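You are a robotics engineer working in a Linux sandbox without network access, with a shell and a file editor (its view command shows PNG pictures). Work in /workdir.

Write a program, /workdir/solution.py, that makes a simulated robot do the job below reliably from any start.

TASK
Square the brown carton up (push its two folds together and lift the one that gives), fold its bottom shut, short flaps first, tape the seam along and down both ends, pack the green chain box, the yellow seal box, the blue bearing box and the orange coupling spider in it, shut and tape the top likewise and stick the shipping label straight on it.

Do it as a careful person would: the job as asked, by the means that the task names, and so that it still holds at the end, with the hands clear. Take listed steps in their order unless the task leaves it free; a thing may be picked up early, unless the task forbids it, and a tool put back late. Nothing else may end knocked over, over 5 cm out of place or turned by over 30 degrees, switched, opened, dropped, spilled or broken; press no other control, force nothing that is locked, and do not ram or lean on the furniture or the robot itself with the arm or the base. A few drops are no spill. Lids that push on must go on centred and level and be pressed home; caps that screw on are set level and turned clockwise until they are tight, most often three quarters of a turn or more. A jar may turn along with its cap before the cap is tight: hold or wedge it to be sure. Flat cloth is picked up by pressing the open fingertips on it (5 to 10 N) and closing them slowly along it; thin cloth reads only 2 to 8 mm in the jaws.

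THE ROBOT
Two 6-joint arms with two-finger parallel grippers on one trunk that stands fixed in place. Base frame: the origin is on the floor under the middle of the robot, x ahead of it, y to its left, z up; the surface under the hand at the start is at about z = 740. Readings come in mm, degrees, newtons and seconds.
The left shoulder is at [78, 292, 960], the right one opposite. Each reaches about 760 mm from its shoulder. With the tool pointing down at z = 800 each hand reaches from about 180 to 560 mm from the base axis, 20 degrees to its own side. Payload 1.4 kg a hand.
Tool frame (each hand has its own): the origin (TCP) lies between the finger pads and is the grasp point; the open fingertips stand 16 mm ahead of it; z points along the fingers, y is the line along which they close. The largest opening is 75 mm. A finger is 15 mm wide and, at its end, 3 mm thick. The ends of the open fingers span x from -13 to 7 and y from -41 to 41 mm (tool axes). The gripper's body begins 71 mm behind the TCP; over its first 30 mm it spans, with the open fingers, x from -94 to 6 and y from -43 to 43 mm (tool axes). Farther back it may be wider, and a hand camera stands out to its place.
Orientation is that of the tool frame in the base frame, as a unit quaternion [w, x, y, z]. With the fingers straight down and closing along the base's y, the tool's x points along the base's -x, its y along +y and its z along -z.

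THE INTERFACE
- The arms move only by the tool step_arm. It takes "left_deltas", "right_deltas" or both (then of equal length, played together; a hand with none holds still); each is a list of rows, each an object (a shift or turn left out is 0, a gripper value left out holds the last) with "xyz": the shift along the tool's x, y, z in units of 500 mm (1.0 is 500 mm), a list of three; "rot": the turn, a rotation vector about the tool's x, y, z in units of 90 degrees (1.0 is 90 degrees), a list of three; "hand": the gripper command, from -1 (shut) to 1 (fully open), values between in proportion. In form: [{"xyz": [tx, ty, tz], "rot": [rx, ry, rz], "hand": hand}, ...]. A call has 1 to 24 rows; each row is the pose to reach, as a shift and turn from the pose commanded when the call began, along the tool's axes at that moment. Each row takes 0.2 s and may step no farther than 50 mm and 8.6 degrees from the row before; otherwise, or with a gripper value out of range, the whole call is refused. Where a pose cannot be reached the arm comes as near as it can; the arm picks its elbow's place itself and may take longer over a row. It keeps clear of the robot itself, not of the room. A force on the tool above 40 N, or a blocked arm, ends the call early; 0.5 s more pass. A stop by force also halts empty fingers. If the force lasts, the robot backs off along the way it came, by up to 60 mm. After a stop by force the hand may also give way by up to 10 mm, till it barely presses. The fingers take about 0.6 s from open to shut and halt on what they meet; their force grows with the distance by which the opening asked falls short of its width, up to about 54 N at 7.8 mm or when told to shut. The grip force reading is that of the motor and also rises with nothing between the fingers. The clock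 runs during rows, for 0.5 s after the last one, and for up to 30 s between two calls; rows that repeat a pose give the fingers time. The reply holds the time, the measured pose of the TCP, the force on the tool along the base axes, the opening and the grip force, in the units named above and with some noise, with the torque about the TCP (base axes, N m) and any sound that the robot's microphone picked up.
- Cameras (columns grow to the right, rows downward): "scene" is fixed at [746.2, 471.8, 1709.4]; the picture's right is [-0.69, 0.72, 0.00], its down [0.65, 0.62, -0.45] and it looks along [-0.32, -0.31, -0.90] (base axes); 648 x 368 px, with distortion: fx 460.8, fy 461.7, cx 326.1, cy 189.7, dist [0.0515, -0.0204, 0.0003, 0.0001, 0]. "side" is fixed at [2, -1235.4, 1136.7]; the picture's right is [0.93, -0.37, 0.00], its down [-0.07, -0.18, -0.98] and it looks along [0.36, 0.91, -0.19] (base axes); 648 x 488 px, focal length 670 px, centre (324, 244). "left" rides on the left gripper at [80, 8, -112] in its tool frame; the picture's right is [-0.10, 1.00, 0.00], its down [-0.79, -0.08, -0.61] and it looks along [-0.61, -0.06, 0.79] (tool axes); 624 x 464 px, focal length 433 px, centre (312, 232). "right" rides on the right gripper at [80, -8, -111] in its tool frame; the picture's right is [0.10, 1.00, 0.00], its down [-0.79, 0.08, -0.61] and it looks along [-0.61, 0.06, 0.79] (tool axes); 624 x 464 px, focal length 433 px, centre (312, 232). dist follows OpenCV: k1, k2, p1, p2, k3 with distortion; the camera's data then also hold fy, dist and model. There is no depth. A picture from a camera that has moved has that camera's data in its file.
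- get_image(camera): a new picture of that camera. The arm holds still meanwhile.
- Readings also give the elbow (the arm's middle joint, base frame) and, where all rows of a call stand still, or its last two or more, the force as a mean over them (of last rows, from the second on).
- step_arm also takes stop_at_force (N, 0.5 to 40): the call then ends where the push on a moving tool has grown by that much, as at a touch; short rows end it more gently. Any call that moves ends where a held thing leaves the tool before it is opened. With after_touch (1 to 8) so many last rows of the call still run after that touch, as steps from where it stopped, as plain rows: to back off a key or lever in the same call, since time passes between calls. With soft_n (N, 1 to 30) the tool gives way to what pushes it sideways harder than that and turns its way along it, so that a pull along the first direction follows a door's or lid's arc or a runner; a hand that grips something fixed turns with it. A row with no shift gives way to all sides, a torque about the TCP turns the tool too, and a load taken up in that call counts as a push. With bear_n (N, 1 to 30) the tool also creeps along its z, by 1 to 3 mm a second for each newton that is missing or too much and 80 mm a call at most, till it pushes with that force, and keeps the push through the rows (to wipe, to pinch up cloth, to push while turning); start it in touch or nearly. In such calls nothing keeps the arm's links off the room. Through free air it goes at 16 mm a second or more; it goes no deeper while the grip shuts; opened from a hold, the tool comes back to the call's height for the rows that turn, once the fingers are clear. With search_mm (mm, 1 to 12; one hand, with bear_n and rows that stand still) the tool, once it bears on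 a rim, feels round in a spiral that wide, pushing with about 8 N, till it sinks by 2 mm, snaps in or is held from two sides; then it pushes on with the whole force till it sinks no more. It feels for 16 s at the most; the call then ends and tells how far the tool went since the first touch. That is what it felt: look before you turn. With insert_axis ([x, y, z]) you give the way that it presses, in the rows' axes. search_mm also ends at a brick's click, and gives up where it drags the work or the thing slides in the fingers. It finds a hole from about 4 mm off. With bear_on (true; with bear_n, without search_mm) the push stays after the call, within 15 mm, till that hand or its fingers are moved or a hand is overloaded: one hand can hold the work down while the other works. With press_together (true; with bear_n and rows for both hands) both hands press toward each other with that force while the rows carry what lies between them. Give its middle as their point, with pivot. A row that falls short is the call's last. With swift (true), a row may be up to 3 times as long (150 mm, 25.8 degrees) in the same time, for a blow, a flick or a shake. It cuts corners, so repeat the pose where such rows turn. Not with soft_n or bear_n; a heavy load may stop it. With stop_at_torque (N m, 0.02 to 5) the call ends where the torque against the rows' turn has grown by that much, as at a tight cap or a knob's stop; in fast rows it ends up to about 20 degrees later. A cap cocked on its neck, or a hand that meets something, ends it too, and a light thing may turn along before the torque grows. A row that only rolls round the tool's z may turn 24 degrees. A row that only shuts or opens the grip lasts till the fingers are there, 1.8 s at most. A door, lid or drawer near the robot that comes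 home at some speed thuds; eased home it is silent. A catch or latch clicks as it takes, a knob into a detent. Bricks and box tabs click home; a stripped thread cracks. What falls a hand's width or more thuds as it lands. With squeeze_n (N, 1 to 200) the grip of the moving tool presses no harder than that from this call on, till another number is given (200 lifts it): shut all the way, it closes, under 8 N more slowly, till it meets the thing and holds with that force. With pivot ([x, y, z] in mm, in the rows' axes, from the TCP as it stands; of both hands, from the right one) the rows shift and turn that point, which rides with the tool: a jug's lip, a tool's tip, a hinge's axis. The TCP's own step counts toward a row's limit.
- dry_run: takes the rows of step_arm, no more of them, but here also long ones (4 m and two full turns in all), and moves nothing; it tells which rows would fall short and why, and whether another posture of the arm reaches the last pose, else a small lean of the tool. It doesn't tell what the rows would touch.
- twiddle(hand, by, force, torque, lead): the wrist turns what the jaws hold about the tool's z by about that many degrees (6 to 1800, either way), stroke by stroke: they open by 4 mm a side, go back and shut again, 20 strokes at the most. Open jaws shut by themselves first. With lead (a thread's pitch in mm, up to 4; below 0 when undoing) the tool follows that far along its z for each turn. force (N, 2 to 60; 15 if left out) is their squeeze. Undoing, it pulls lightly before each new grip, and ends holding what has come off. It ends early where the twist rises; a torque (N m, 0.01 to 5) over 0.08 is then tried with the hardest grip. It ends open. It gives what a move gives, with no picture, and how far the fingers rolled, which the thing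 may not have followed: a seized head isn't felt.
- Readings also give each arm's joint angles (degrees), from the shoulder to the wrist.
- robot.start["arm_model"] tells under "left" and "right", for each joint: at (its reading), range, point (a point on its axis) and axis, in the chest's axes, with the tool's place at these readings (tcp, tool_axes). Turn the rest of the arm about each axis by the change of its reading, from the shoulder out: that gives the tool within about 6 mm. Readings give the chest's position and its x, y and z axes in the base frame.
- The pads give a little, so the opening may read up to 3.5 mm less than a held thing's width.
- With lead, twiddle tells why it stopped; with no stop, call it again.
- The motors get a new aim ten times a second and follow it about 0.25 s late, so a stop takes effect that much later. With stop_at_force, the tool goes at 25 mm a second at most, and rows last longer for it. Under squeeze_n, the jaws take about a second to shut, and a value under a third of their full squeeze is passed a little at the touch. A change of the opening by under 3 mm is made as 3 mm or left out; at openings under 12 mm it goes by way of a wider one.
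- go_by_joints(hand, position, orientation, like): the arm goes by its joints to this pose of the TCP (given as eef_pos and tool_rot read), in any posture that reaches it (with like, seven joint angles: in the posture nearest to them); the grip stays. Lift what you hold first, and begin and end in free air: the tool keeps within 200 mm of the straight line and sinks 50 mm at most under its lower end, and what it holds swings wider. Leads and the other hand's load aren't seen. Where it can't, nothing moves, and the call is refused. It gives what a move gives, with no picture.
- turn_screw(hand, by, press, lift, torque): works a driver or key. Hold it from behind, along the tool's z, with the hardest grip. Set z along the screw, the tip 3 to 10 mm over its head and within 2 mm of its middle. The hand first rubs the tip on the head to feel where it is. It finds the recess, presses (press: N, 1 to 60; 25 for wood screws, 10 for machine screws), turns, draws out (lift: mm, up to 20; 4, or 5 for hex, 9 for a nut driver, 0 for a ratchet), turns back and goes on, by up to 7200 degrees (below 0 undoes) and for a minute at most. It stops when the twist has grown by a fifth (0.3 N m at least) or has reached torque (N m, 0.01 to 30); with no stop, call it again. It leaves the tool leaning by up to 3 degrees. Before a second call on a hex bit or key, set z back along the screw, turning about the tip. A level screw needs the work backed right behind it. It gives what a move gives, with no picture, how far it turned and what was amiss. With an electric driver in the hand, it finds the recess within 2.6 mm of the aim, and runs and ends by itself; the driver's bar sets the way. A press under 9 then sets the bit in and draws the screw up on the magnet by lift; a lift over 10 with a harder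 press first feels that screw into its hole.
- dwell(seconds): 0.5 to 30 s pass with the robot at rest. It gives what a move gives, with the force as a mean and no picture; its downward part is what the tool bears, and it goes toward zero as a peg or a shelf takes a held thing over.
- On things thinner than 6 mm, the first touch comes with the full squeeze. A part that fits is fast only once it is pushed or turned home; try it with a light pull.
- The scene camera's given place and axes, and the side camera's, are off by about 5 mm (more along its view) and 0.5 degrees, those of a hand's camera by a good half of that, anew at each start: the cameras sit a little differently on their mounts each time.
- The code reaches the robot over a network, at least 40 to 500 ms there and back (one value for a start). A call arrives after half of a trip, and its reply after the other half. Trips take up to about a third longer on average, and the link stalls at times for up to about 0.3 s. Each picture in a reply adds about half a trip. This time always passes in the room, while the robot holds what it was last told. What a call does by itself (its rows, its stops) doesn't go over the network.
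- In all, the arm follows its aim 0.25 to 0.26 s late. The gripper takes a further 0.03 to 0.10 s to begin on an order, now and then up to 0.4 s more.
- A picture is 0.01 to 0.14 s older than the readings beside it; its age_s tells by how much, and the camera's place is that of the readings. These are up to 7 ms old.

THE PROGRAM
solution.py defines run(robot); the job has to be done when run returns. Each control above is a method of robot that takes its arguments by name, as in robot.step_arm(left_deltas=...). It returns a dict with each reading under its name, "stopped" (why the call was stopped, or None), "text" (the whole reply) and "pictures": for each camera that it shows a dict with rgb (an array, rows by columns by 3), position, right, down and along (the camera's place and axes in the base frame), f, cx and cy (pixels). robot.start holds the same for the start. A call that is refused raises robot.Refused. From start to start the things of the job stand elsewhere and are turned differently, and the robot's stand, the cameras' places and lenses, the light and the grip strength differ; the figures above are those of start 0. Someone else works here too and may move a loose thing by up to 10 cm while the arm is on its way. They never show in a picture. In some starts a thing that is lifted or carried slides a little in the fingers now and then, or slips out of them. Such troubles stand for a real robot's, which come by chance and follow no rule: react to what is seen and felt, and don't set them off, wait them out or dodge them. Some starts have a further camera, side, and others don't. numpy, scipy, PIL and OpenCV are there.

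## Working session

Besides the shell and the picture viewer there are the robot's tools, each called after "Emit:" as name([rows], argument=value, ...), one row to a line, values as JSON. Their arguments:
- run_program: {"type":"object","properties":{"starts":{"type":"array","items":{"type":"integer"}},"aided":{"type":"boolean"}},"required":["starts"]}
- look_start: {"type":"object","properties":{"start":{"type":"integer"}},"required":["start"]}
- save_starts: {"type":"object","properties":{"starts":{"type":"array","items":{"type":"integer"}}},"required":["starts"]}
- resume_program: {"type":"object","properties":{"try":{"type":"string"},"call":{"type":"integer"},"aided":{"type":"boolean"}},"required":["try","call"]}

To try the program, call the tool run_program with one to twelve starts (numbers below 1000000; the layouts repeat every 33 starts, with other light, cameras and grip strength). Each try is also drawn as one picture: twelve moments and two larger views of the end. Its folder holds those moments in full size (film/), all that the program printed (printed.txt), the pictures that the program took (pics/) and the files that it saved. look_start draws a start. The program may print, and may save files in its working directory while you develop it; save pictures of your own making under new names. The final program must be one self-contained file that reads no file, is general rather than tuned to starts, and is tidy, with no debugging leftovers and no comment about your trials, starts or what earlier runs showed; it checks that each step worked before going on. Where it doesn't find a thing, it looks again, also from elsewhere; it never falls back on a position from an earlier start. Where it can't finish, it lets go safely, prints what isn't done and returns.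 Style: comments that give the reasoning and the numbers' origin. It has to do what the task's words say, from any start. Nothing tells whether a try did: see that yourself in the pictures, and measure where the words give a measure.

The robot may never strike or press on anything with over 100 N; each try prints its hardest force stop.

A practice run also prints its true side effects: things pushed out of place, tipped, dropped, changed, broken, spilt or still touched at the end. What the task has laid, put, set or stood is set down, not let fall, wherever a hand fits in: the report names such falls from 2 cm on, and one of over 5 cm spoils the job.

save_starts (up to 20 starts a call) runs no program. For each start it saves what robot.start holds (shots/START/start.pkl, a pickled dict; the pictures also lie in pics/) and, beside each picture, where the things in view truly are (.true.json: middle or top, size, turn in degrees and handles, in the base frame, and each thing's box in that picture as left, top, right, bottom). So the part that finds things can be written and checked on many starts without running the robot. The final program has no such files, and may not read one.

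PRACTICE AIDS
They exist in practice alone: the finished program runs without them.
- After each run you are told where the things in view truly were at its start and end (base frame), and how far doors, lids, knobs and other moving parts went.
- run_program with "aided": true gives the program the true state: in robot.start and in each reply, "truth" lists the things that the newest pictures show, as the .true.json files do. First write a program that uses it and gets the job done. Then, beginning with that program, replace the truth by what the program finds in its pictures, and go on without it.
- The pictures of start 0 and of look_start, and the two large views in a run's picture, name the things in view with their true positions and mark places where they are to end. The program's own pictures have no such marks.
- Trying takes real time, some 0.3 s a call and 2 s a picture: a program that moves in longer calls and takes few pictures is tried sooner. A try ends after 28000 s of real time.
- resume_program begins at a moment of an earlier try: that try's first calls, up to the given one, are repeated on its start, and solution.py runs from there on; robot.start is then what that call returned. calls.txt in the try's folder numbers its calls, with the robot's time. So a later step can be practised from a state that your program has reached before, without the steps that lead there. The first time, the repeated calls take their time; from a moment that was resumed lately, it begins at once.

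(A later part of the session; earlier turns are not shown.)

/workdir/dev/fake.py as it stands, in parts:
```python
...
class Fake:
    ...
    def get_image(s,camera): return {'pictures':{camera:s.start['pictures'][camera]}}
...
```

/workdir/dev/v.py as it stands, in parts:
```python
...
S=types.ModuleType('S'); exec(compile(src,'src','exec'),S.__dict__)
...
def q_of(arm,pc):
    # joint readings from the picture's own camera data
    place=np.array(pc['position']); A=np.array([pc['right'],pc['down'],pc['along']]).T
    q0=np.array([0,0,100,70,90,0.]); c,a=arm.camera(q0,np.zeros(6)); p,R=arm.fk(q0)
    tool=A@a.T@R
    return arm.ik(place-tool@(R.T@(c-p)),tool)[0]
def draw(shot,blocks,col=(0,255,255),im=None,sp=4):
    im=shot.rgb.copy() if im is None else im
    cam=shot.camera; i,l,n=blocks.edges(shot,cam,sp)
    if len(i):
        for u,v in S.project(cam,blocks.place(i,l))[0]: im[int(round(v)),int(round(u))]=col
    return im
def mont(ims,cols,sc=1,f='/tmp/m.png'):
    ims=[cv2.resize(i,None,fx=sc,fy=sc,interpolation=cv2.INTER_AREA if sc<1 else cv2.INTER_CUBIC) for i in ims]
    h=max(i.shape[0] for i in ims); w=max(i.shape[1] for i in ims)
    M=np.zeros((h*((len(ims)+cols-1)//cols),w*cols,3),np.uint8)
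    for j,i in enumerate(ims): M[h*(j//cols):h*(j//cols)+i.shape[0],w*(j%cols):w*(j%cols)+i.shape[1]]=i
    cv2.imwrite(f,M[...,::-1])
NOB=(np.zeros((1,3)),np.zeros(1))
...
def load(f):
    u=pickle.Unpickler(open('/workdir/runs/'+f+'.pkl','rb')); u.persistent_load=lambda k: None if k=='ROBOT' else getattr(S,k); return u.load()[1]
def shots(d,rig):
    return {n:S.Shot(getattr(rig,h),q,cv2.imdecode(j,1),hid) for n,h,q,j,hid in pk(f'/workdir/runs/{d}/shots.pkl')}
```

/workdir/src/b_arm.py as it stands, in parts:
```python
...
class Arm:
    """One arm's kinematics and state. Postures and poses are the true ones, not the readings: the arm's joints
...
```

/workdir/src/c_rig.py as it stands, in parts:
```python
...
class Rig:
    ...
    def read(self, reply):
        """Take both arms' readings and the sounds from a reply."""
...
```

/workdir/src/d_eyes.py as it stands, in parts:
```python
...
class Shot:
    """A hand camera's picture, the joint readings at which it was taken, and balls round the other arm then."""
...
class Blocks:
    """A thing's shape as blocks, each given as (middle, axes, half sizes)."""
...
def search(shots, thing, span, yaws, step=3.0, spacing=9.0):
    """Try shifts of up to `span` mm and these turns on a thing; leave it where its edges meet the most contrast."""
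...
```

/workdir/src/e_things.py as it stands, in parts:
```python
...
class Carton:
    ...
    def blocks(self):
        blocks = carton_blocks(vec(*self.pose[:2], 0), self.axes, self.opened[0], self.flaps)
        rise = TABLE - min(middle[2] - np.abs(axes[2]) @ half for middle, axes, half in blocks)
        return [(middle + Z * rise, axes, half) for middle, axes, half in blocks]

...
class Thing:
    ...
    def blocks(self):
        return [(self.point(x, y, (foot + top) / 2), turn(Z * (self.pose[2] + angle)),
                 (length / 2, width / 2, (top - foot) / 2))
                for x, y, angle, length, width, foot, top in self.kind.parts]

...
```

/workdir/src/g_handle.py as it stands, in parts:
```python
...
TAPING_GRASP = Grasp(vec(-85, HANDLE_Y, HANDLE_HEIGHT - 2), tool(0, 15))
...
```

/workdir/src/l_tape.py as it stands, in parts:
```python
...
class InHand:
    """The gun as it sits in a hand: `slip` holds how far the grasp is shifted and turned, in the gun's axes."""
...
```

```bash
cd /workdir
ls runs/077_start86 runs/077_start86/film; ls runs/077_start86/pics | tail -5; ls runs/077_start86/pics | wc -l; grep -c get_image runs/077_start86/calls.txt
```

```text
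runs/077_start86:
calls.txt
film
film.png
pics
printed.txt
solution.py

runs/077_start86/film:
00_0s.png
01_40s.png
02_66s.png
03_112s.png
04_202s.png
05_283s.png
06_353s.png
07_487s.png
08_683s.png
09_895s.png
10_996s.png
11_1143s.png
571_left.png
573_left.json
573_left.png
575_left.json
575_left.png
248
120
```

View /workdir/runs/077_start86/film.png

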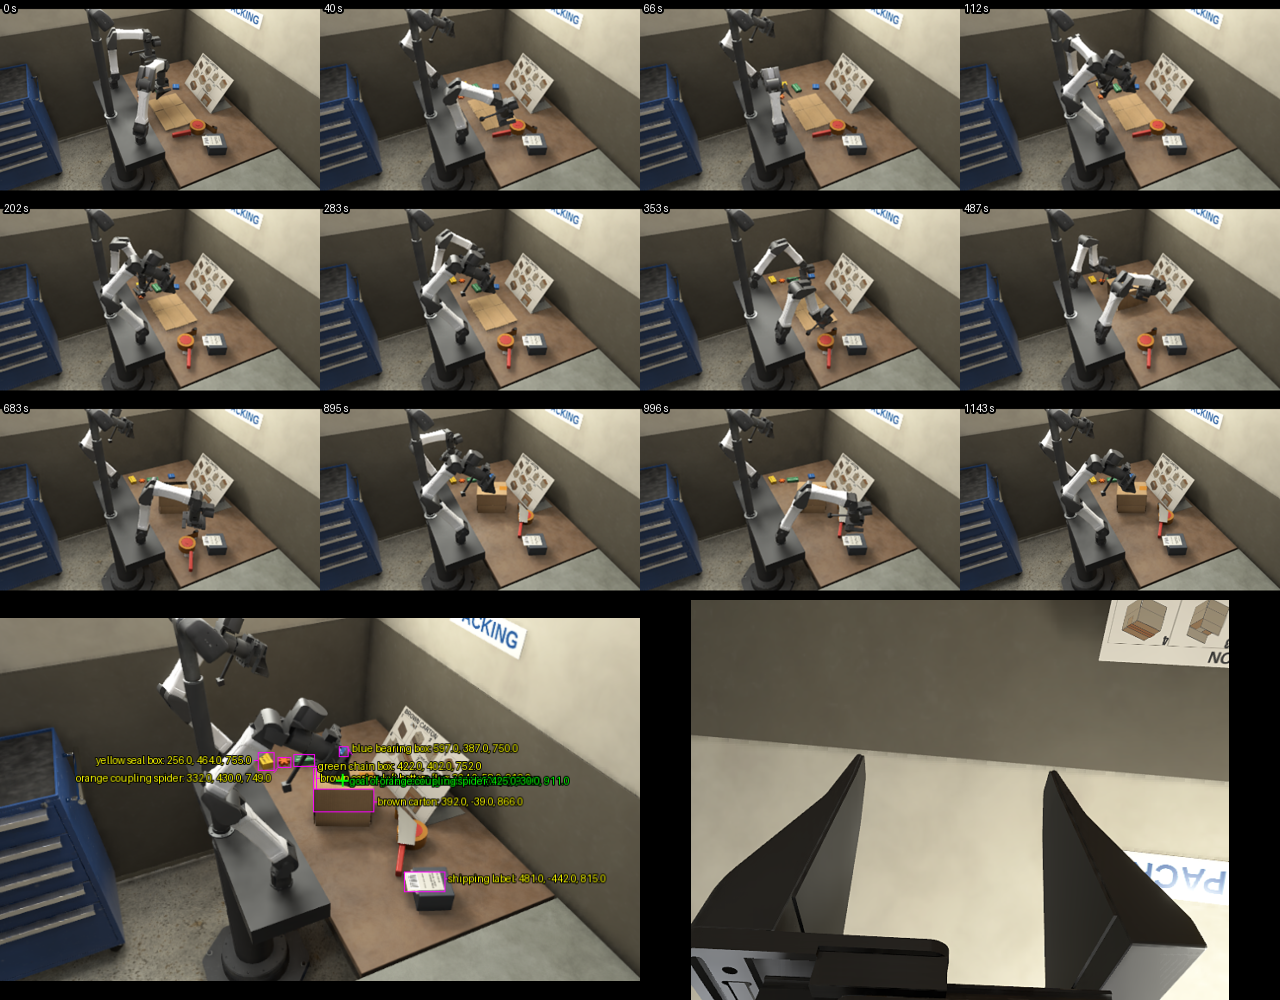

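```bash
cd /workdir && sed -n '255,470p' runs/077_start86/calls.txt | awk '{printf "%s:%s%s ",$1,int($2),($4=="get_image"?"I":($4=="step_arm"?"":$4))}'; echo; ls runs/077_start86/pics/*.png | sed 's/.*\///; s/.png//' | tail -75 | tr '\n' ' '
```

```text
255:539go_by_joints 256:543 257:543I 258:548 259:553 260:555 261:558 262:562 263:564 264:565 265:568 266:569I 267:572 268:572I 269:576 270:581 271:583 272:584 273:586 274:587 275:587 276:588 277:589 278:590 279:591 280:592 281:593 282:595 283:596 284:597 285:599 286:600 287:603 288:606 289:608 290:610 291:611 292:613 293:614 294:615 295:616 296:617 297:618 298:619 299:620 300:621 301:622 302:623 303:624 304:626 305:627 306:629 307:631 308:635 309:641 310:641I 311:647 312:647I 313:655 314:660 315:663 316:663I 317:667 318:667I 319:668 320:670 321:671 322:673 323:675 324:676 325:677go_by_joints 326:679 327:679I 328:682 329:682I 330:686 331:686I 332:688 333:689 334:690 335:692 336:694 337:701 338:706 339:708 340:709 341:710go_by_joints 342:714 343:715I 344:717 345:717I 346:724 347:724I 348:726 349:727I 350:735 351:736 352:740 353:742 354:745 355:746 356:749 357:750 358:751 359:752 360:753 361:754 362:758 363:761 364:762 365:764 366:766 367:771 368:774 369:775 370:777 371:779 372:781 373:785 374:788 375:789 376:790 377:791 378:792go_by_joints 379:795 380:796go_by_joints 381:800 382:801 383:804 384:805I 385:807 386:807I 387:810 388:810I 389:812 390:812I 391:816 392:819 393:820I 394:823 395:824I 396:826 397:827I 398:829 399:829I 400:845 401:845I 402:848 403:848I 404:859 405:861 406:862I 407:864 408:865I 409:869 410:870I 411:871 412:875 413:875I 414:877 415:878I 416:881 417:881I 418:884 419:884I 420:892 421:895 422:895I 423:897 424:898I 425:903 426:904I 427:906 428:906I 429:915 430:917 431:920 432:920I 433:925 434:925I 435:928 436:928I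 437:930 438:930I 439:941 440:942 441:945 442:945I 443:947 444:948I 445:952 446:953I 447:955 448:955I 449:962 450:963 451:964 452:970 453:971 454:972 455:974 456:977 457:977I 458:981 459:981I 460:983 461:984I 462:986 463:986I 464:990 465:993 466:993I 467:996 468:996I 469:999 470:1000I 
280_left 282_right 293_left 296_right 306_left 308_right 352_left 355_right 359_right 361_right 370_right 373_right 375_right 387_left 389_left 392_left 394_left 431_left 433_left 435_left 437_left 440_right 442_right 444_right 446_right 448_left 451_right 454_right 456_right 458_right 461_right 463_right 465_right 467_right 471_left 473_left 475_left 477_left 481_right 483_right 485_right 487_right 492_left 494_left 496_left 498_left 507_left 509_left 511_left 513_left 516_right 519_right 521_right 523_right 525_left 527_right 530_right 532_right 534_right 538_right 540_right 542_right 544_right 549_left 551_left 553_left 555_left 559_right 561_right 564_right 566_right 569_left 571_left 573_left 575_left 
```

```bash
cd /workdir/dev && cat > pm.py <<'E'
# montage of a try's pictures by number: pm.py run scale cols n n n
from v import *
d,sc,cols,*ns=sys.argv[1:]; ims=[]
for n in ns:
    im=np.ascontiguousarray(cv2.imread(glob.glob(f'/workdir/runs/{d}/pics/{int(n):03d}_*.png')[0])[...,::-1]); cv2.putText(im,n,(5,30),0,1,(0,255,255),2); ims.append(im)
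mont(ims,int(cols),float(sc))
E
python3 pm.py 077_start86 0.55 4 352 355 359 361 370 373 375 387 389 392 394 431 440 444 451 454
```

```text
(no output)
```

View /tmp/m.png

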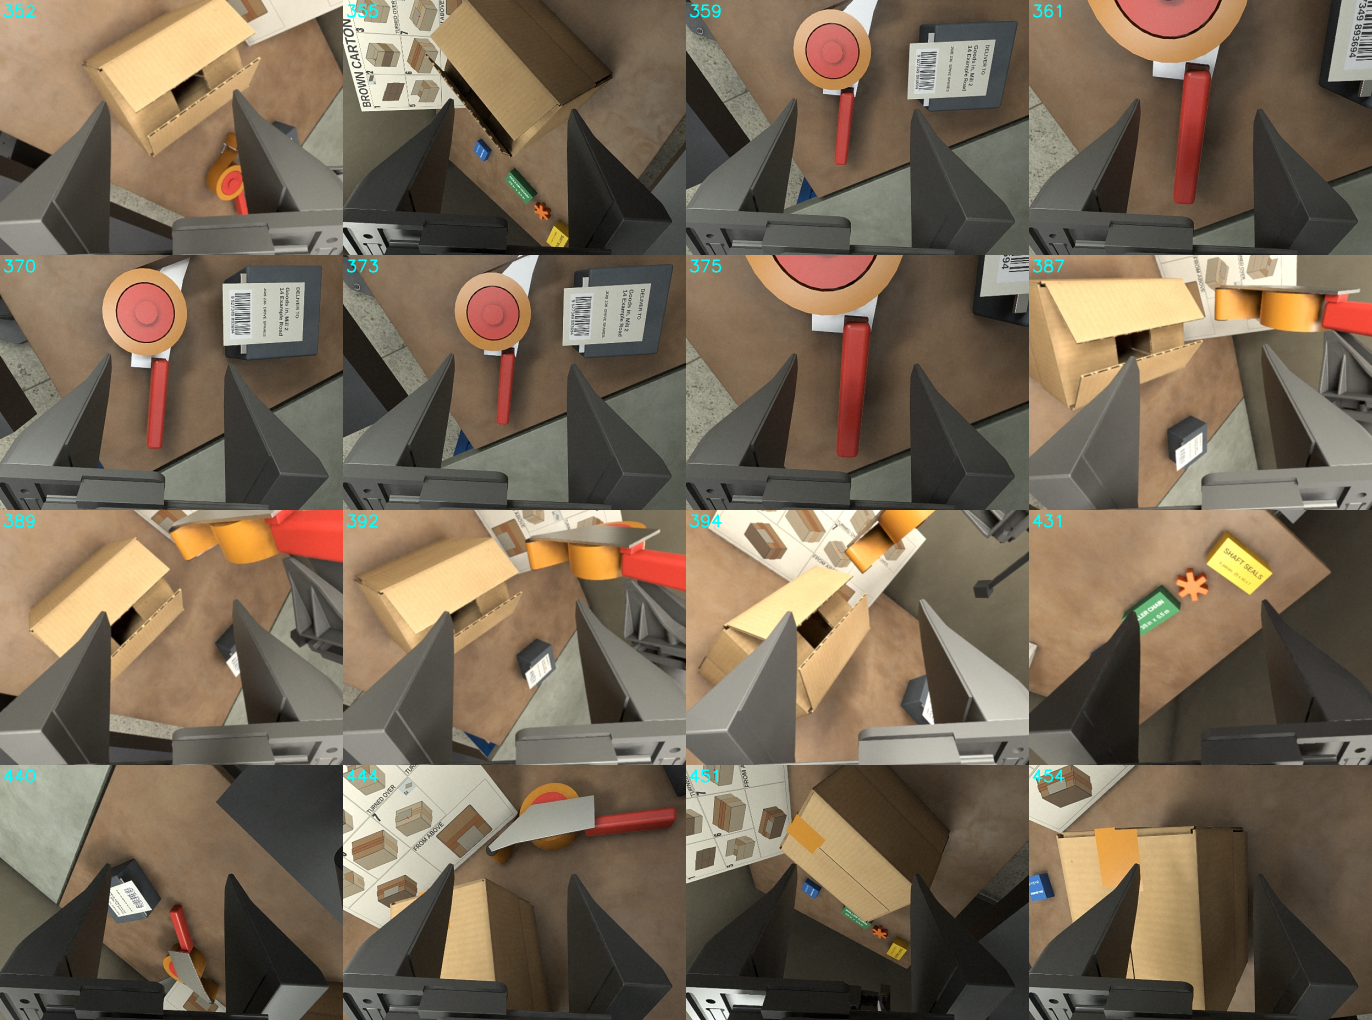

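```bash
cd /workdir/dev && grep -h "measure" ../runs/07[236]*/log.txt | cut -c4-70 | awk '{print}' | sort -k4 | head -14; cat > t1.py <<'E'
from v import *
ims=[cv2.imread(glob.glob(f'/workdir/runs/077_start86/pics/{n}_*.png')[0])[...,::-1] for n in (387,389,392,394)]
import re
d='076_start65'; rig=load(d+'/k9'); sh=shots(d,rig); n=int(re.search(r'measure (\d+)',open(f'/workdir/runs/{d}/log.txt').read())[1])
ims+=[sh[m].rgb for m in sorted(sh) if m<=n][-2:]
mont(ims,3,0.75)
E
python3 t1.py; cat tgun.py; cat ../runs/077_start86/pics/387_left.json
```

```text
measure 572 False 0.48 [ 1.9 -2.2  6.8 -1.1  6.6 -0.1]
measure 579 False 0.54 [-5.4 -2.8  0.9  0.1  6.  -0. ]
measure 568 False 0.55 [-10.8 -13.2   0.8  -2.2   2.3   2.3]
measure 322 False 0.58 [ 3.4  0.8 -1.2 -1.6  6.6 -1.1]
measure 380 True 0.59 [-4.7 -4.9  5.8 -0.9  2.   1.3]
measure 354 True 0.60 [-1.5 -2.5  1.7 -2.1  1.   0.6]
measure 335 False 0.60 [-5.7 -8.4 -1.9 -1.8  2.3  1.4]
measure 609 False 0.62 [ 0.7  3.5 -0.8  0.1  4.1 -0.9]
measure 267 False 0.62 [ 2.2  3.1  0.5 -2.4  1.4 -0.6]
measure 339 False 0.62 [-10.6 -14.2   4.3  -2.5   5.3   1.8]
measure 624 True 0.63 [-0.2 -0.3 -3.7 -0.1 -0.7 -1.3]
measure 279 True 0.63 [-1.8  1.1  2.1 -1.2  1.1 -1. ]
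measure 658 True 0.63 [-3.3 -0.3  4.9 -1.1  1.8 -0.4]
measure 583 True 0.63 [-8.2 -5.4  1.2  0.  -0.1  0.2]
import sys; sys.path.insert(0,'dev')
from v import *
from scipy.optimize import least_squares
def setup(d,pk_,lo,hi):
    rig=load(pk_); sh=shots(d,rig); ns=[n for n in sh if lo<n<hi]
    s=sh[ns[-1]]; arm=rig.right
    def res(q): return (arm.balls(q,22)[0][:26]-s.hiding[0][:26]).ravel()
    held=S.InHand(arm,S.TAPING_GRASP); st=S.Stroke(rig,rig.carton,held); a=st.aim(-st.END-25,25,12)
    arm.reading=least_squares(res,arm.ik(a.p,a.R)[0]).x-arm.offset
    for n in ns: sh[n].hiding=[p[:26] for p in sh[n].hiding]
    L=iter([sh[n] for n in ns]); S.look=lambda *a,**k: next(L)
    return rig,held,st,[sh[n] for n in ns]
if __name__=='__main__':
    rig,held,st,sh=setup(sys.argv[1],sys.argv[2],int(sys.argv[3]),int(sys.argv[4]))
    r0=held.point(S.ROLLER)-st.top
    print(held.measure(rig,rig.carton,(0,0)),held.slip,[s.wobble for s in sh],rig.carton.flaps)
    r=held.point(S.ROLLER)-st.top; print([round(x@S.heading(st.seam-90),1) for x in (r0,r)])
    ims=[]
    for s in sh:
        u,v=S.project(s.camera,held.point(S.vec(60,-40,29))[None])[0][0].astype(int)
        big=cv2.resize(s.rgb,None,fx=2,fy=2,interpolation=cv2.INTER_CUBIC); b=S.Blocks(held.blocks()); i,l,n=b.edges(s,s.camera,3)
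        for x,y in S.project(s.camera,b.place(i,l))[0]: cv2.circle(big,(int(2*x+1),int(2*y+1)),1,(0,255,255),-1)
        ims.append(cv2.copyMakeBorder(big,400,400,400,400,0)[2*v+80:2*v+720,2*u+60:2*u+740])
    mont(ims,2,1)
{"position": [284.7, 174.6, 1227.4], "right": [0.6112, -0.2686, 0.7445], "down": [-0.6326, -0.7311, 0.2556], "along": [0.4757, -0.6273, -0.6167], "f": 432.8, "cx": 312.0, "cy": 232.0, "age_s": 0.044}
```

View /tmp/m.png

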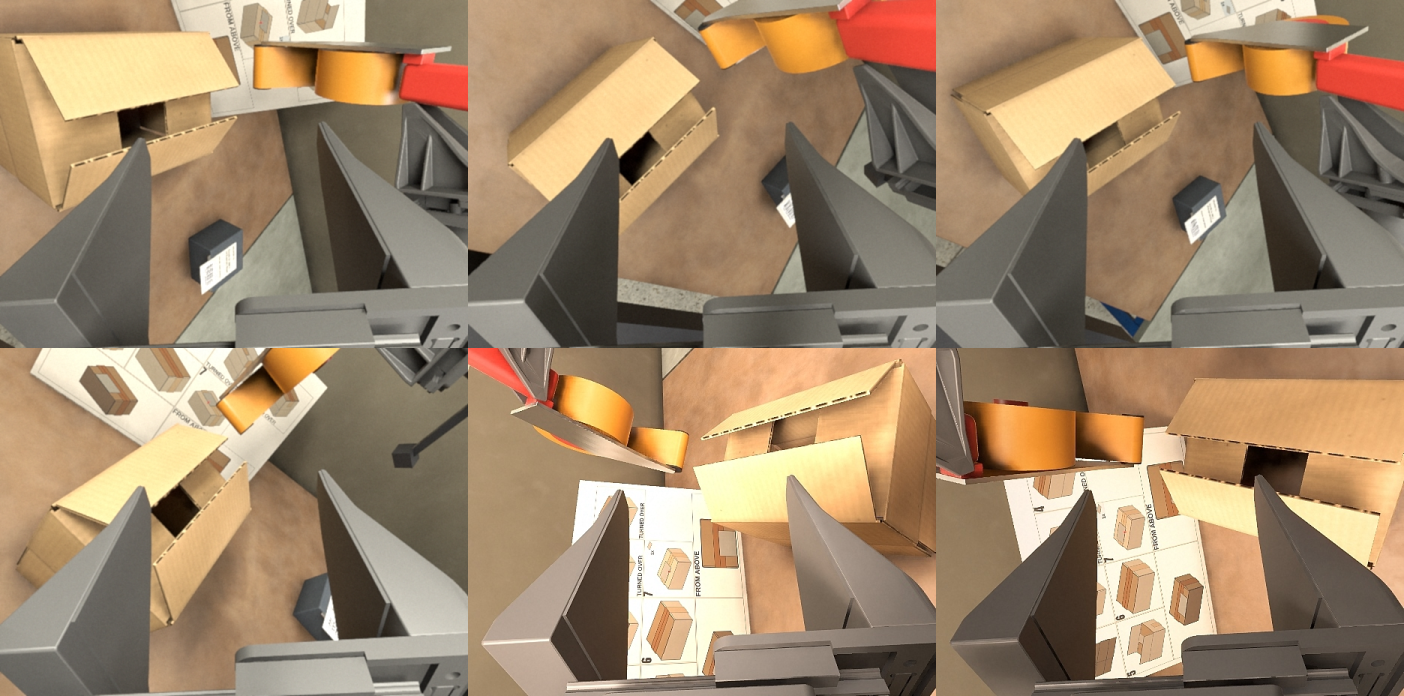

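```bash
cd /workdir && cp solution.py solution_077.py && cat > solution.py <<'E'
import numpy as np
def show(r):
    print({k:r[k] for k in r if k.startswith('right_') and 'joint' not in k and 'elbow' not in k}, r.get('stopped'), r.get('heard'))
    for t in r.get('truth',[]):
        if 'gun' in t['name']: print(t)
def run(robot):
    print(robot.start['text'][:300]); show(robot.start)
    for c in ('right','scene'):
        show(robot.get_image(camera=c))
E
sed -n '318,350p' runs/077_start86/calls.txt | tr '\n' ';'
```

```text
318 667.5 s get_image;319 668.9 s step_arm;320 670.2 s step_arm;321 671.8 s step_arm;322 673.6 s step_arm;323 675.4 s step_arm;324 676.7 s step_arm;325 677.8 s go_by_joints;326 679.3 s step_arm;327 679.6 s get_image;328 682.5 s step_arm;329 682.8 s get_image;330 686.4 s step_arm;331 686.6 s get_image;332 688.0 s step_arm;333 689.4 s step_arm;334 690.9 s step_arm;335 692.7 s step_arm;336 694.2 s step_arm;337 701.2 s step_arm;338 706.4 s step_arm;339 708.1 s step_arm;340 709.3 s step_arm;341 710.4 s go_by_joints;342 714.7 s step_arm;343 715.0 s get_image;344 717.6 s step_arm;345 717.8 s get_image;346 724.0 s step_arm;347 724.3 s get_image;348 726.9 s step_arm;349 727.1 s get_image;350 735.2 s step_arm;
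```

Emit:
resume_program(try="077_start86", call=338, aided=true)

```text
start 86: the program ran to its end; ended at 707 s after 2 calls; force stops 0; side effects: sp gun is still touched; picture: runs/078_start86/film.png
truly, at the start (base frame, mm): brown carton middle [402.0, 56.0, 742.0], turned -90.0 degrees; green chain box middle [406.0, 277.0, 752.0], turned 93.0 degrees; brown carton inside top [357.0, 56.0, 818.0], turned -90.0 degrees; yellow seal box middle [306.0, 366.0, 755.0], turned -10.0 degrees; blue bearing box middle [563.0, 230.0, 750.0], turned 64.0 degrees; orange coupling spider middle [249.0, 227.0, 749.0], turned 38.0 degrees; shipping label middle [481.0, -442.0, 815.0], turned -112.0 degrees; brown carton back bottom flap middle [313.0, -94.0, 751.0], turned to 0.0 degrees (shut 90.0, open 0.0); brown carton front bottom flap middle [313.0, 56.0, 742.0], turned to 0.0 degrees (shut 90.0, open 0.0); brown carton right bottom flap middle [317.0, -124.0, 744.0], turned to -0.0 degrees (shut 90.0, open 0.0); brown carton left bottom flap middle [317.0, 86.0, 748.0], turned to 0.0 degrees (shut 90.0, open 0.0); brown carton back wall middle [402.0, -94.0, 751.0], turned to 178.0 degrees (shut 90.0, open 0.0); brown carton left wall middle [402.0, 86.0, 748.0], turned to 2.0 degrees (shut 90.0, open 0.0); brown carton back top flap middle [490.0, -94.0, 751.0], turned to 0.0 degrees (shut 90.0, open 0.0); brown carton front top flap middle [491.0, 56.0, 742.0], turned to 0.0 degrees (shut 90.0, open 0.0); brown carton left top flap middle [487.0, 86.0, 748.0], turned to 0.0 degrees (shut 90.0, open 0.0)
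truly, at the end (base frame, mm): brown carton middle [405.0, -52.0, 866.0], turned -22.0 degrees; green chain box middle [422.0, 402.0, 752.0], turned 165.0 degrees; brown carton inside top [433.0, 19.0, 911.0], turned -22.0 degrees; yellow seal box middle [256.0, 464.0, 755.0], turned 90.0 degrees; blue bearing box middle [597.0, 387.0, 750.0], turned 76.0 degrees; orange coupling spider middle [332.0, 430.0, 749.0], turned -135.0 degrees; shipping label middle [481.0, -442.0, 815.0], turned -112.0 degrees; red tape gun middle [618.0, -14.0, 1132.0], turned -16.0 degrees; brown carton right bottom flap middle [498.0, -6.0, 915.0], turned to 87.7 degrees (shut 90.0, open 0.0); brown carton back bottom flap middle [453.0, 63.0, 942.0], turned to 49.9 degrees (shut 90.0, open 0.0); brown carton front bottom flap middle [416.0, -25.0, 941.0], turned to 50.6 degrees (shut 90.0, open 0.0); brown carton left bottom flap middle [370.0, 44.0, 915.0], turned to 87.7 degrees (shut 90.0, open 0.0); brown carton back wall middle [464.0, 90.0, 866.0], turned to 91.0 degrees (shut 90.0, open 0.0); brown carton right top flap middle [533.0, -21.0, 782.0], turned to -0.0 degrees (shut 90.0, open 0.0); carton leaflet middle [754.0, 42.0, 873.0], turned -91.0 degrees; brown carton left wall middle [335.0, 59.0, 866.0], turned to 89.0 degrees (shut 90.0, open 0.0)
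truly, parts that move: brown carton back bottom flap turns from 90 (shut) to 0 (open) degrees: 0 at the start, 0 to 90.3 on the way, 49.9 at the end; brown carton front bottom flap turns from 90 (shut) to 0 (open) degrees: 0 at the start, -0.2 to 90.3 on the way, 50.6 at the end; brown carton right bottom flap turns from 90 (shut) to 0 (open) degrees: -0 at the start, -0 to 157.6 on the way, 87.7 at the end; brown carton left bottom flap turns from 90 (shut) to 0 (open) degrees: 0 at the start, 0 to 156.2 on the way, 87.7 at the end; brown carton back wall turns from 90 (shut) to 0 (open) degrees: 178 at the start, 45 to 178 on the way, 91 at the end; brown carton left wall turns from 90 (shut) to 0 (open) degrees: 2 at the start, 2 to 135 on the way, 89 at the end; brown carton back top flap turns from 90 (shut) to 0 (open) degrees: 0 at the start, 0 to 3.1 on the way, 1.2 at the end; brown carton front top flap turns from 90 (shut) to 0 (open) degrees: 0 at the start, -0.6 to 3.1 on the way, 1.1 at the end
time_s: 706.4
left_eef_pos: [241.2, 331.5, 1230.1]
left_tool_rot: [0.457, -0.067, 0.886, 0.046]
left_force: [0.5, 0.8, -0.3]
left_torque: [0.03, 0.02, -0.01]
left_grip_width: 75.0
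left_grip_force: 0.2
left_joint angles: [-8.8, -30.6, 0.0, 74.7, 81.2, 90.9, -0.7]
left_elbow: [-53.0, 282.1, 1187.2]
ri
{'right_eef_pos': [586.8, -31.7, 1167.2], 'right_tool_rot': [0.549, -0.489, 0.629, 0.253], 'right_force': [-2.9, -1.4, -5.5], 'right_torque': [-0.1, 0.19, -0.04], 'right_grip_width': 21.5, 'right_grip_force': 55.4} None None
{'name': 'red tape gun', 'centre': [618.0, -14.0, 1132.0], 'size': [307.0, 125.0, 58.0], 'yaw': -15.0, 'tilt': 92, 'foot_top_z': [968.0, 1296.0], 'handles': [[583.0, -3.0, 1220.0]]}
{} None None
{'name': 'red tape gun', 'centre': [618.0, -14.0, 1132.0], 'size': [307.0, 125.0, 58.0], 'yaw': -16.0, 'tilt': 91, 'foot_top_z': [968.0, 1296.0], 'handles': [[583.0, -2.0, 1220.0]]}
{} None None
{'name': 'red tape gun', 'centre': [618.0, -14.0, 1132.0], 'size': [307.0, 125.0, 58.0], 'yaw': -16.0, 'tilt': 91, 'foot_top_z': [968.0, 1296.0], 'handles': [[583.0, -2.0, 1220.0]]}
```

```bash
cd /workdir && cp solution_077.py solution.py; ls runs/078_start86/pics/*.png runs/078_start86/film; cd dev; cat > t1.py <<'E'
from v import *
f=sorted(glob.glob('/workdir/runs/078_start86/pics/*.png'))[-2:]+sorted(glob.glob('/workdir/runs/078_start86/film/*.png'))[-1:]
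mont([cv2.imread(x)[...,::-1] for x in f],2,1)
E
python3 t1.py
```

```text
runs/078_start86/pics/384_right.png
runs/078_start86/pics/385_scene.png

runs/078_start86/film:
00_0s.png
01_26s.png
02_55s.png
03_89s.png
04_120s.png
05_191s.png
06_239s.png
07_301s.png
08_373s.png
09_487s.png
10_614s.png
11_707s.png
```

View /tmp/m.png

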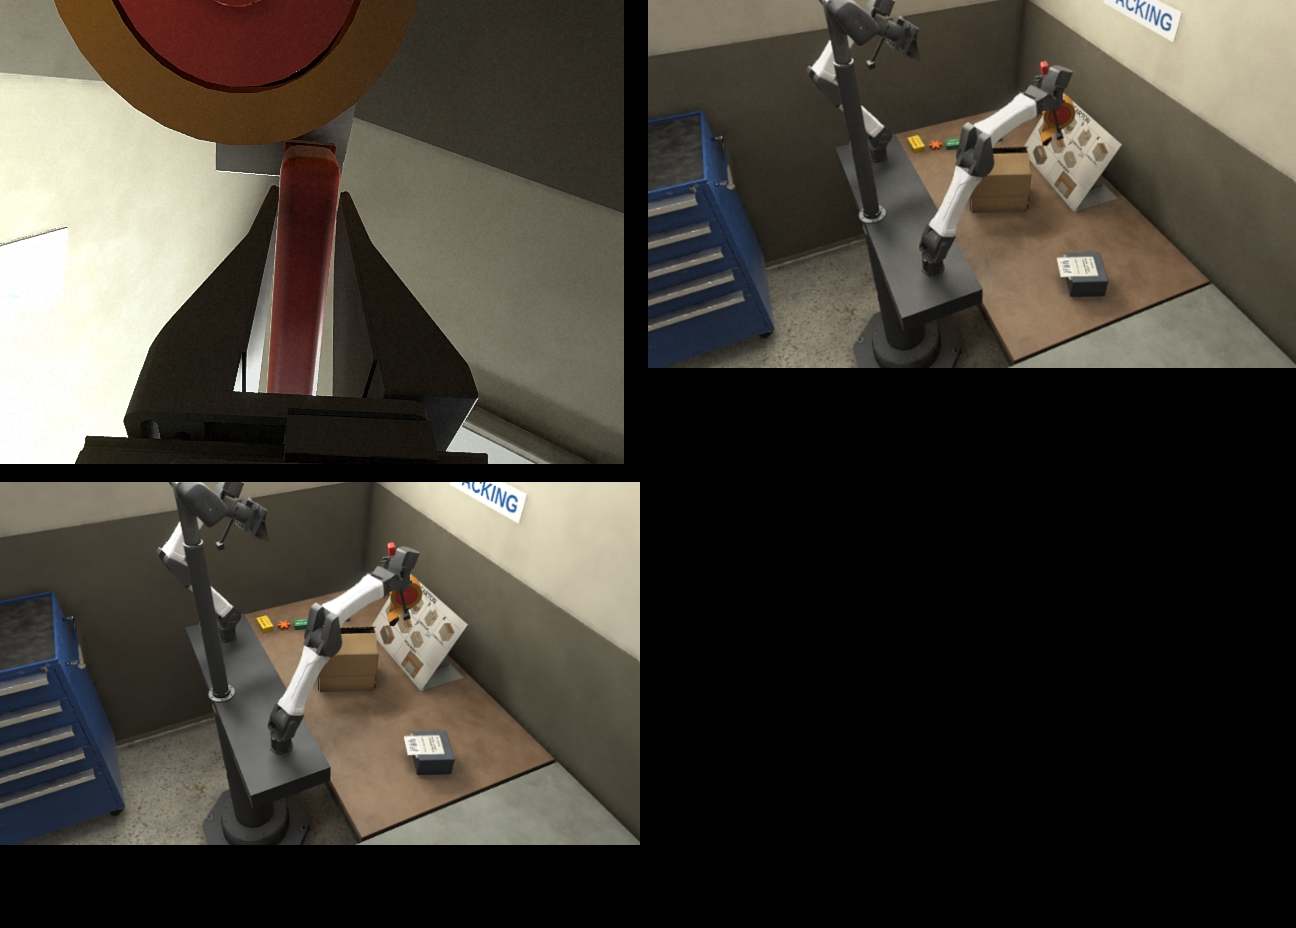

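```bash
cd /workdir && cp runs/078_start86/solution.py solution.py && cp solution.py dev/probe_gun.py
```

```text
(no output)
```

Emit:
resume_program(try="077_start86", call=343, aided=true)

```text
start 86: the program ran to its end; ended at 716 s after 2 calls; force stops 0; side effects: sp gun is still touched; picture: runs/079_start86/film.png
truly, at the start (base frame, mm): brown carton middle [402.0, 56.0, 742.0], turned -90.0 degrees; green chain box middle [406.0, 277.0, 752.0], turned 93.0 degrees; brown carton inside top [357.0, 56.0, 818.0], turned -90.0 degrees; yellow seal box middle [306.0, 366.0, 755.0], turned -10.0 degrees; blue bearing box middle [563.0, 230.0, 750.0], turned 64.0 degrees; orange coupling spider middle [249.0, 227.0, 749.0], turned 38.0 degrees; shipping label middle [481.0, -442.0, 815.0], turned -112.0 degrees; brown carton back bottom flap middle [313.0, -94.0, 751.0], turned to 0.0 degrees (shut 90.0, open 0.0); brown carton front bottom flap middle [313.0, 56.0, 742.0], turned to 0.0 degrees (shut 90.0, open 0.0); brown carton right bottom flap middle [317.0, -124.0, 744.0], turned to -0.0 degrees (shut 90.0, open 0.0); brown carton left bottom flap middle [317.0, 86.0, 748.0], turned to 0.0 degrees (shut 90.0, open 0.0); brown carton back wall middle [402.0, -94.0, 751.0], turned to 178.0 degrees (shut 90.0, open 0.0); brown carton left wall middle [402.0, 86.0, 748.0], turned to 2.0 degrees (shut 90.0, open 0.0); brown carton back top flap middle [490.0, -94.0, 751.0], turned to 0.0 degrees (shut 90.0, open 0.0); brown carton front top flap middle [491.0, 56.0, 742.0], turned to 0.0 degrees (shut 90.0, open 0.0); brown carton left top flap middle [487.0, 86.0, 748.0], turned to 0.0 degrees (shut 90.0, open 0.0)
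truly, at the end (base frame, mm): brown carton middle [405.0, -52.0, 866.0], turned -22.0 degrees; green chain box middle [422.0, 402.0, 752.0], turned 165.0 degrees; brown carton inside top [433.0, 19.0, 911.0], turned -22.0 degrees; yellow seal box middle [256.0, 464.0, 755.0], turned 90.0 degrees; blue bearing box middle [597.0, 387.0, 750.0], turned 76.0 degrees; orange coupling spider middle [332.0, 430.0, 749.0], turned -135.0 degrees; shipping label middle [481.0, -442.0, 815.0], turned -112.0 degrees; red tape gun middle [602.0, -8.0, 1119.0], turned -19.0 degrees; brown carton back bottom flap middle [453.0, 63.0, 942.0], turned to 49.9 degrees (shut 90.0, open 0.0); brown carton left bottom flap middle [370.0, 44.0, 915.0], turned to 87.7 degrees (shut 90.0, open 0.0); brown carton front bottom flap middle [416.0, -25.0, 941.0], turned to 50.6 degrees (shut 90.0, open 0.0); brown carton right bottom flap middle [498.0, -6.0, 915.0], turned to 87.7 degrees (shut 90.0, open 0.0); brown carton left wall middle [335.0, 59.0, 866.0], turned to 89.0 degrees (shut 90.0, open 0.0); brown carton right wall middle [533.0, -21.0, 866.0], turned to 89.0 degrees (shut 90.0, open 0.0); brown carton back wall middle [464.0, 90.0, 866.0], turned to 91.0 degrees (shut 90.0, open 0.0); brown carton left top flap middle [335.0, 59.0, 782.0], turned to 0.0 degrees (shut 90.0, open 0.0)
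truly, parts that move: brown carton back bottom flap turns from 90 (shut) to 0 (open) degrees: 0 at the start, 0 to 49.9 on the way, 49.9 at the end; brown carton front bottom flap turns from 90 (shut) to 0 (open) degrees: 0 at the start, 0 to 50.6 on the way, 50.6 at the end; brown carton right bottom flap turns from 90 (shut) to 0 (open) degrees: -0 at the start, -0 to 87.7 on the way, 87.7 at the end; brown carton left bottom flap turns from 90 (shut) to 0 (open) degrees: 0 at the start, 0 to 87.7 on the way, 87.7 at the end; brown carton back wall turns from 90 (shut) to 0 (open) degrees: 178 at the start, 91 to 178 on the way, 91 at the end; brown carton left wall turns from 90 (shut) to 0 (open) degrees: 2 at the start, 2 to 89 on the way, 89 at the end; brown carton back top flap turns from 90 (shut) to 0 (open) degrees: 0 at the start, 0 to 0 on the way, 0 at the end; brown carton front top flap turns from 90 (shut) to 0 (open) degrees: 0 at the start, 0 to 0 on the way, 0 at the end
taken
{'right_eef_pos': [572.0, -26.3, 1155.3], 'right_tool_rot': [0.548, -0.493, 0.626, 0.255], 'right_force': [-0.2, -0.6, -3.9], 'right_torque': [-0.11, 0.19, -0.02], 'right_grip_width': 21.5, 'right_grip_force': 54.9} None None
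{'name': 'red tape gun', 'centre': [602.0, -8.0, 1119.0], 'size': [307.0, 125.0, 58.0], 'yaw': -18.0, 'tilt': 91, 'foot_top_z': [956.0, 1283.0], 'handles': [[567.0, 4.0, 1207.0]]}
{} None None
{'name': 'red tape gun', 'centre': [602.0, -8.0, 1119.0], 'size': [307.0, 125.0, 58.0], 'yaw': -18.0, 'tilt': 91, 'foot_top_z': [956.0, 1283.0], 'handles': [[567.0, 4.0, 1207.0]]}
{} None None
{'name': 'red tape gun', 'centre': [602.0, -8.0, 1119.0], 'size': [307.0, 125.0, 58.0], 'yaw': -19.0, 'tilt': 91, 'foot_top_z': [956.0, 1283.0], 'handles': [[567.0, 4.0, 1207.0]]}
```

```bash
cd /workdir && cp solution_077.py solution.py; cd dev; cat > t1.py <<'E'
from v import *
globals().update({k:v for k,v in S.__dict__.items() if k not in globals()})
arm=Arm('right'); pc=json.load(open('/workdir/runs/078_start86/pics/384_right.json')); arm.reading=q_of(arm,pc)
im=np.ascontiguousarray(cv2.imread('/workdir/runs/078_start86/pics/384_right.png')[...,::-1])
sh=Shot(arm,arm.reading,im,NOB); sh.clear[:]=True
held=InHand(arm,TAPING_GRASP)
a=draw(sh,Blocks(held.blocks()),sp=0.7)
b=cv2.imread('/workdir/runs/077_start86/pics/387_left.png')[...,::-1]
c=cv2.imread('/workdir/runs/077_start86/pics/392_left.png')[...,::-1]
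d=cv2.imread(sorted(glob.glob('/workdir/runs/079_start86/film/*.png'))[-1])[...,::-1]
mont([a,b,c,cv2.resize(d[50:200,300:470],None,fx=3,fy=3,interpolation=cv2.INTER_CUBIC)],2,1)
E
python3 t1.py
```

```text
(no output)
```

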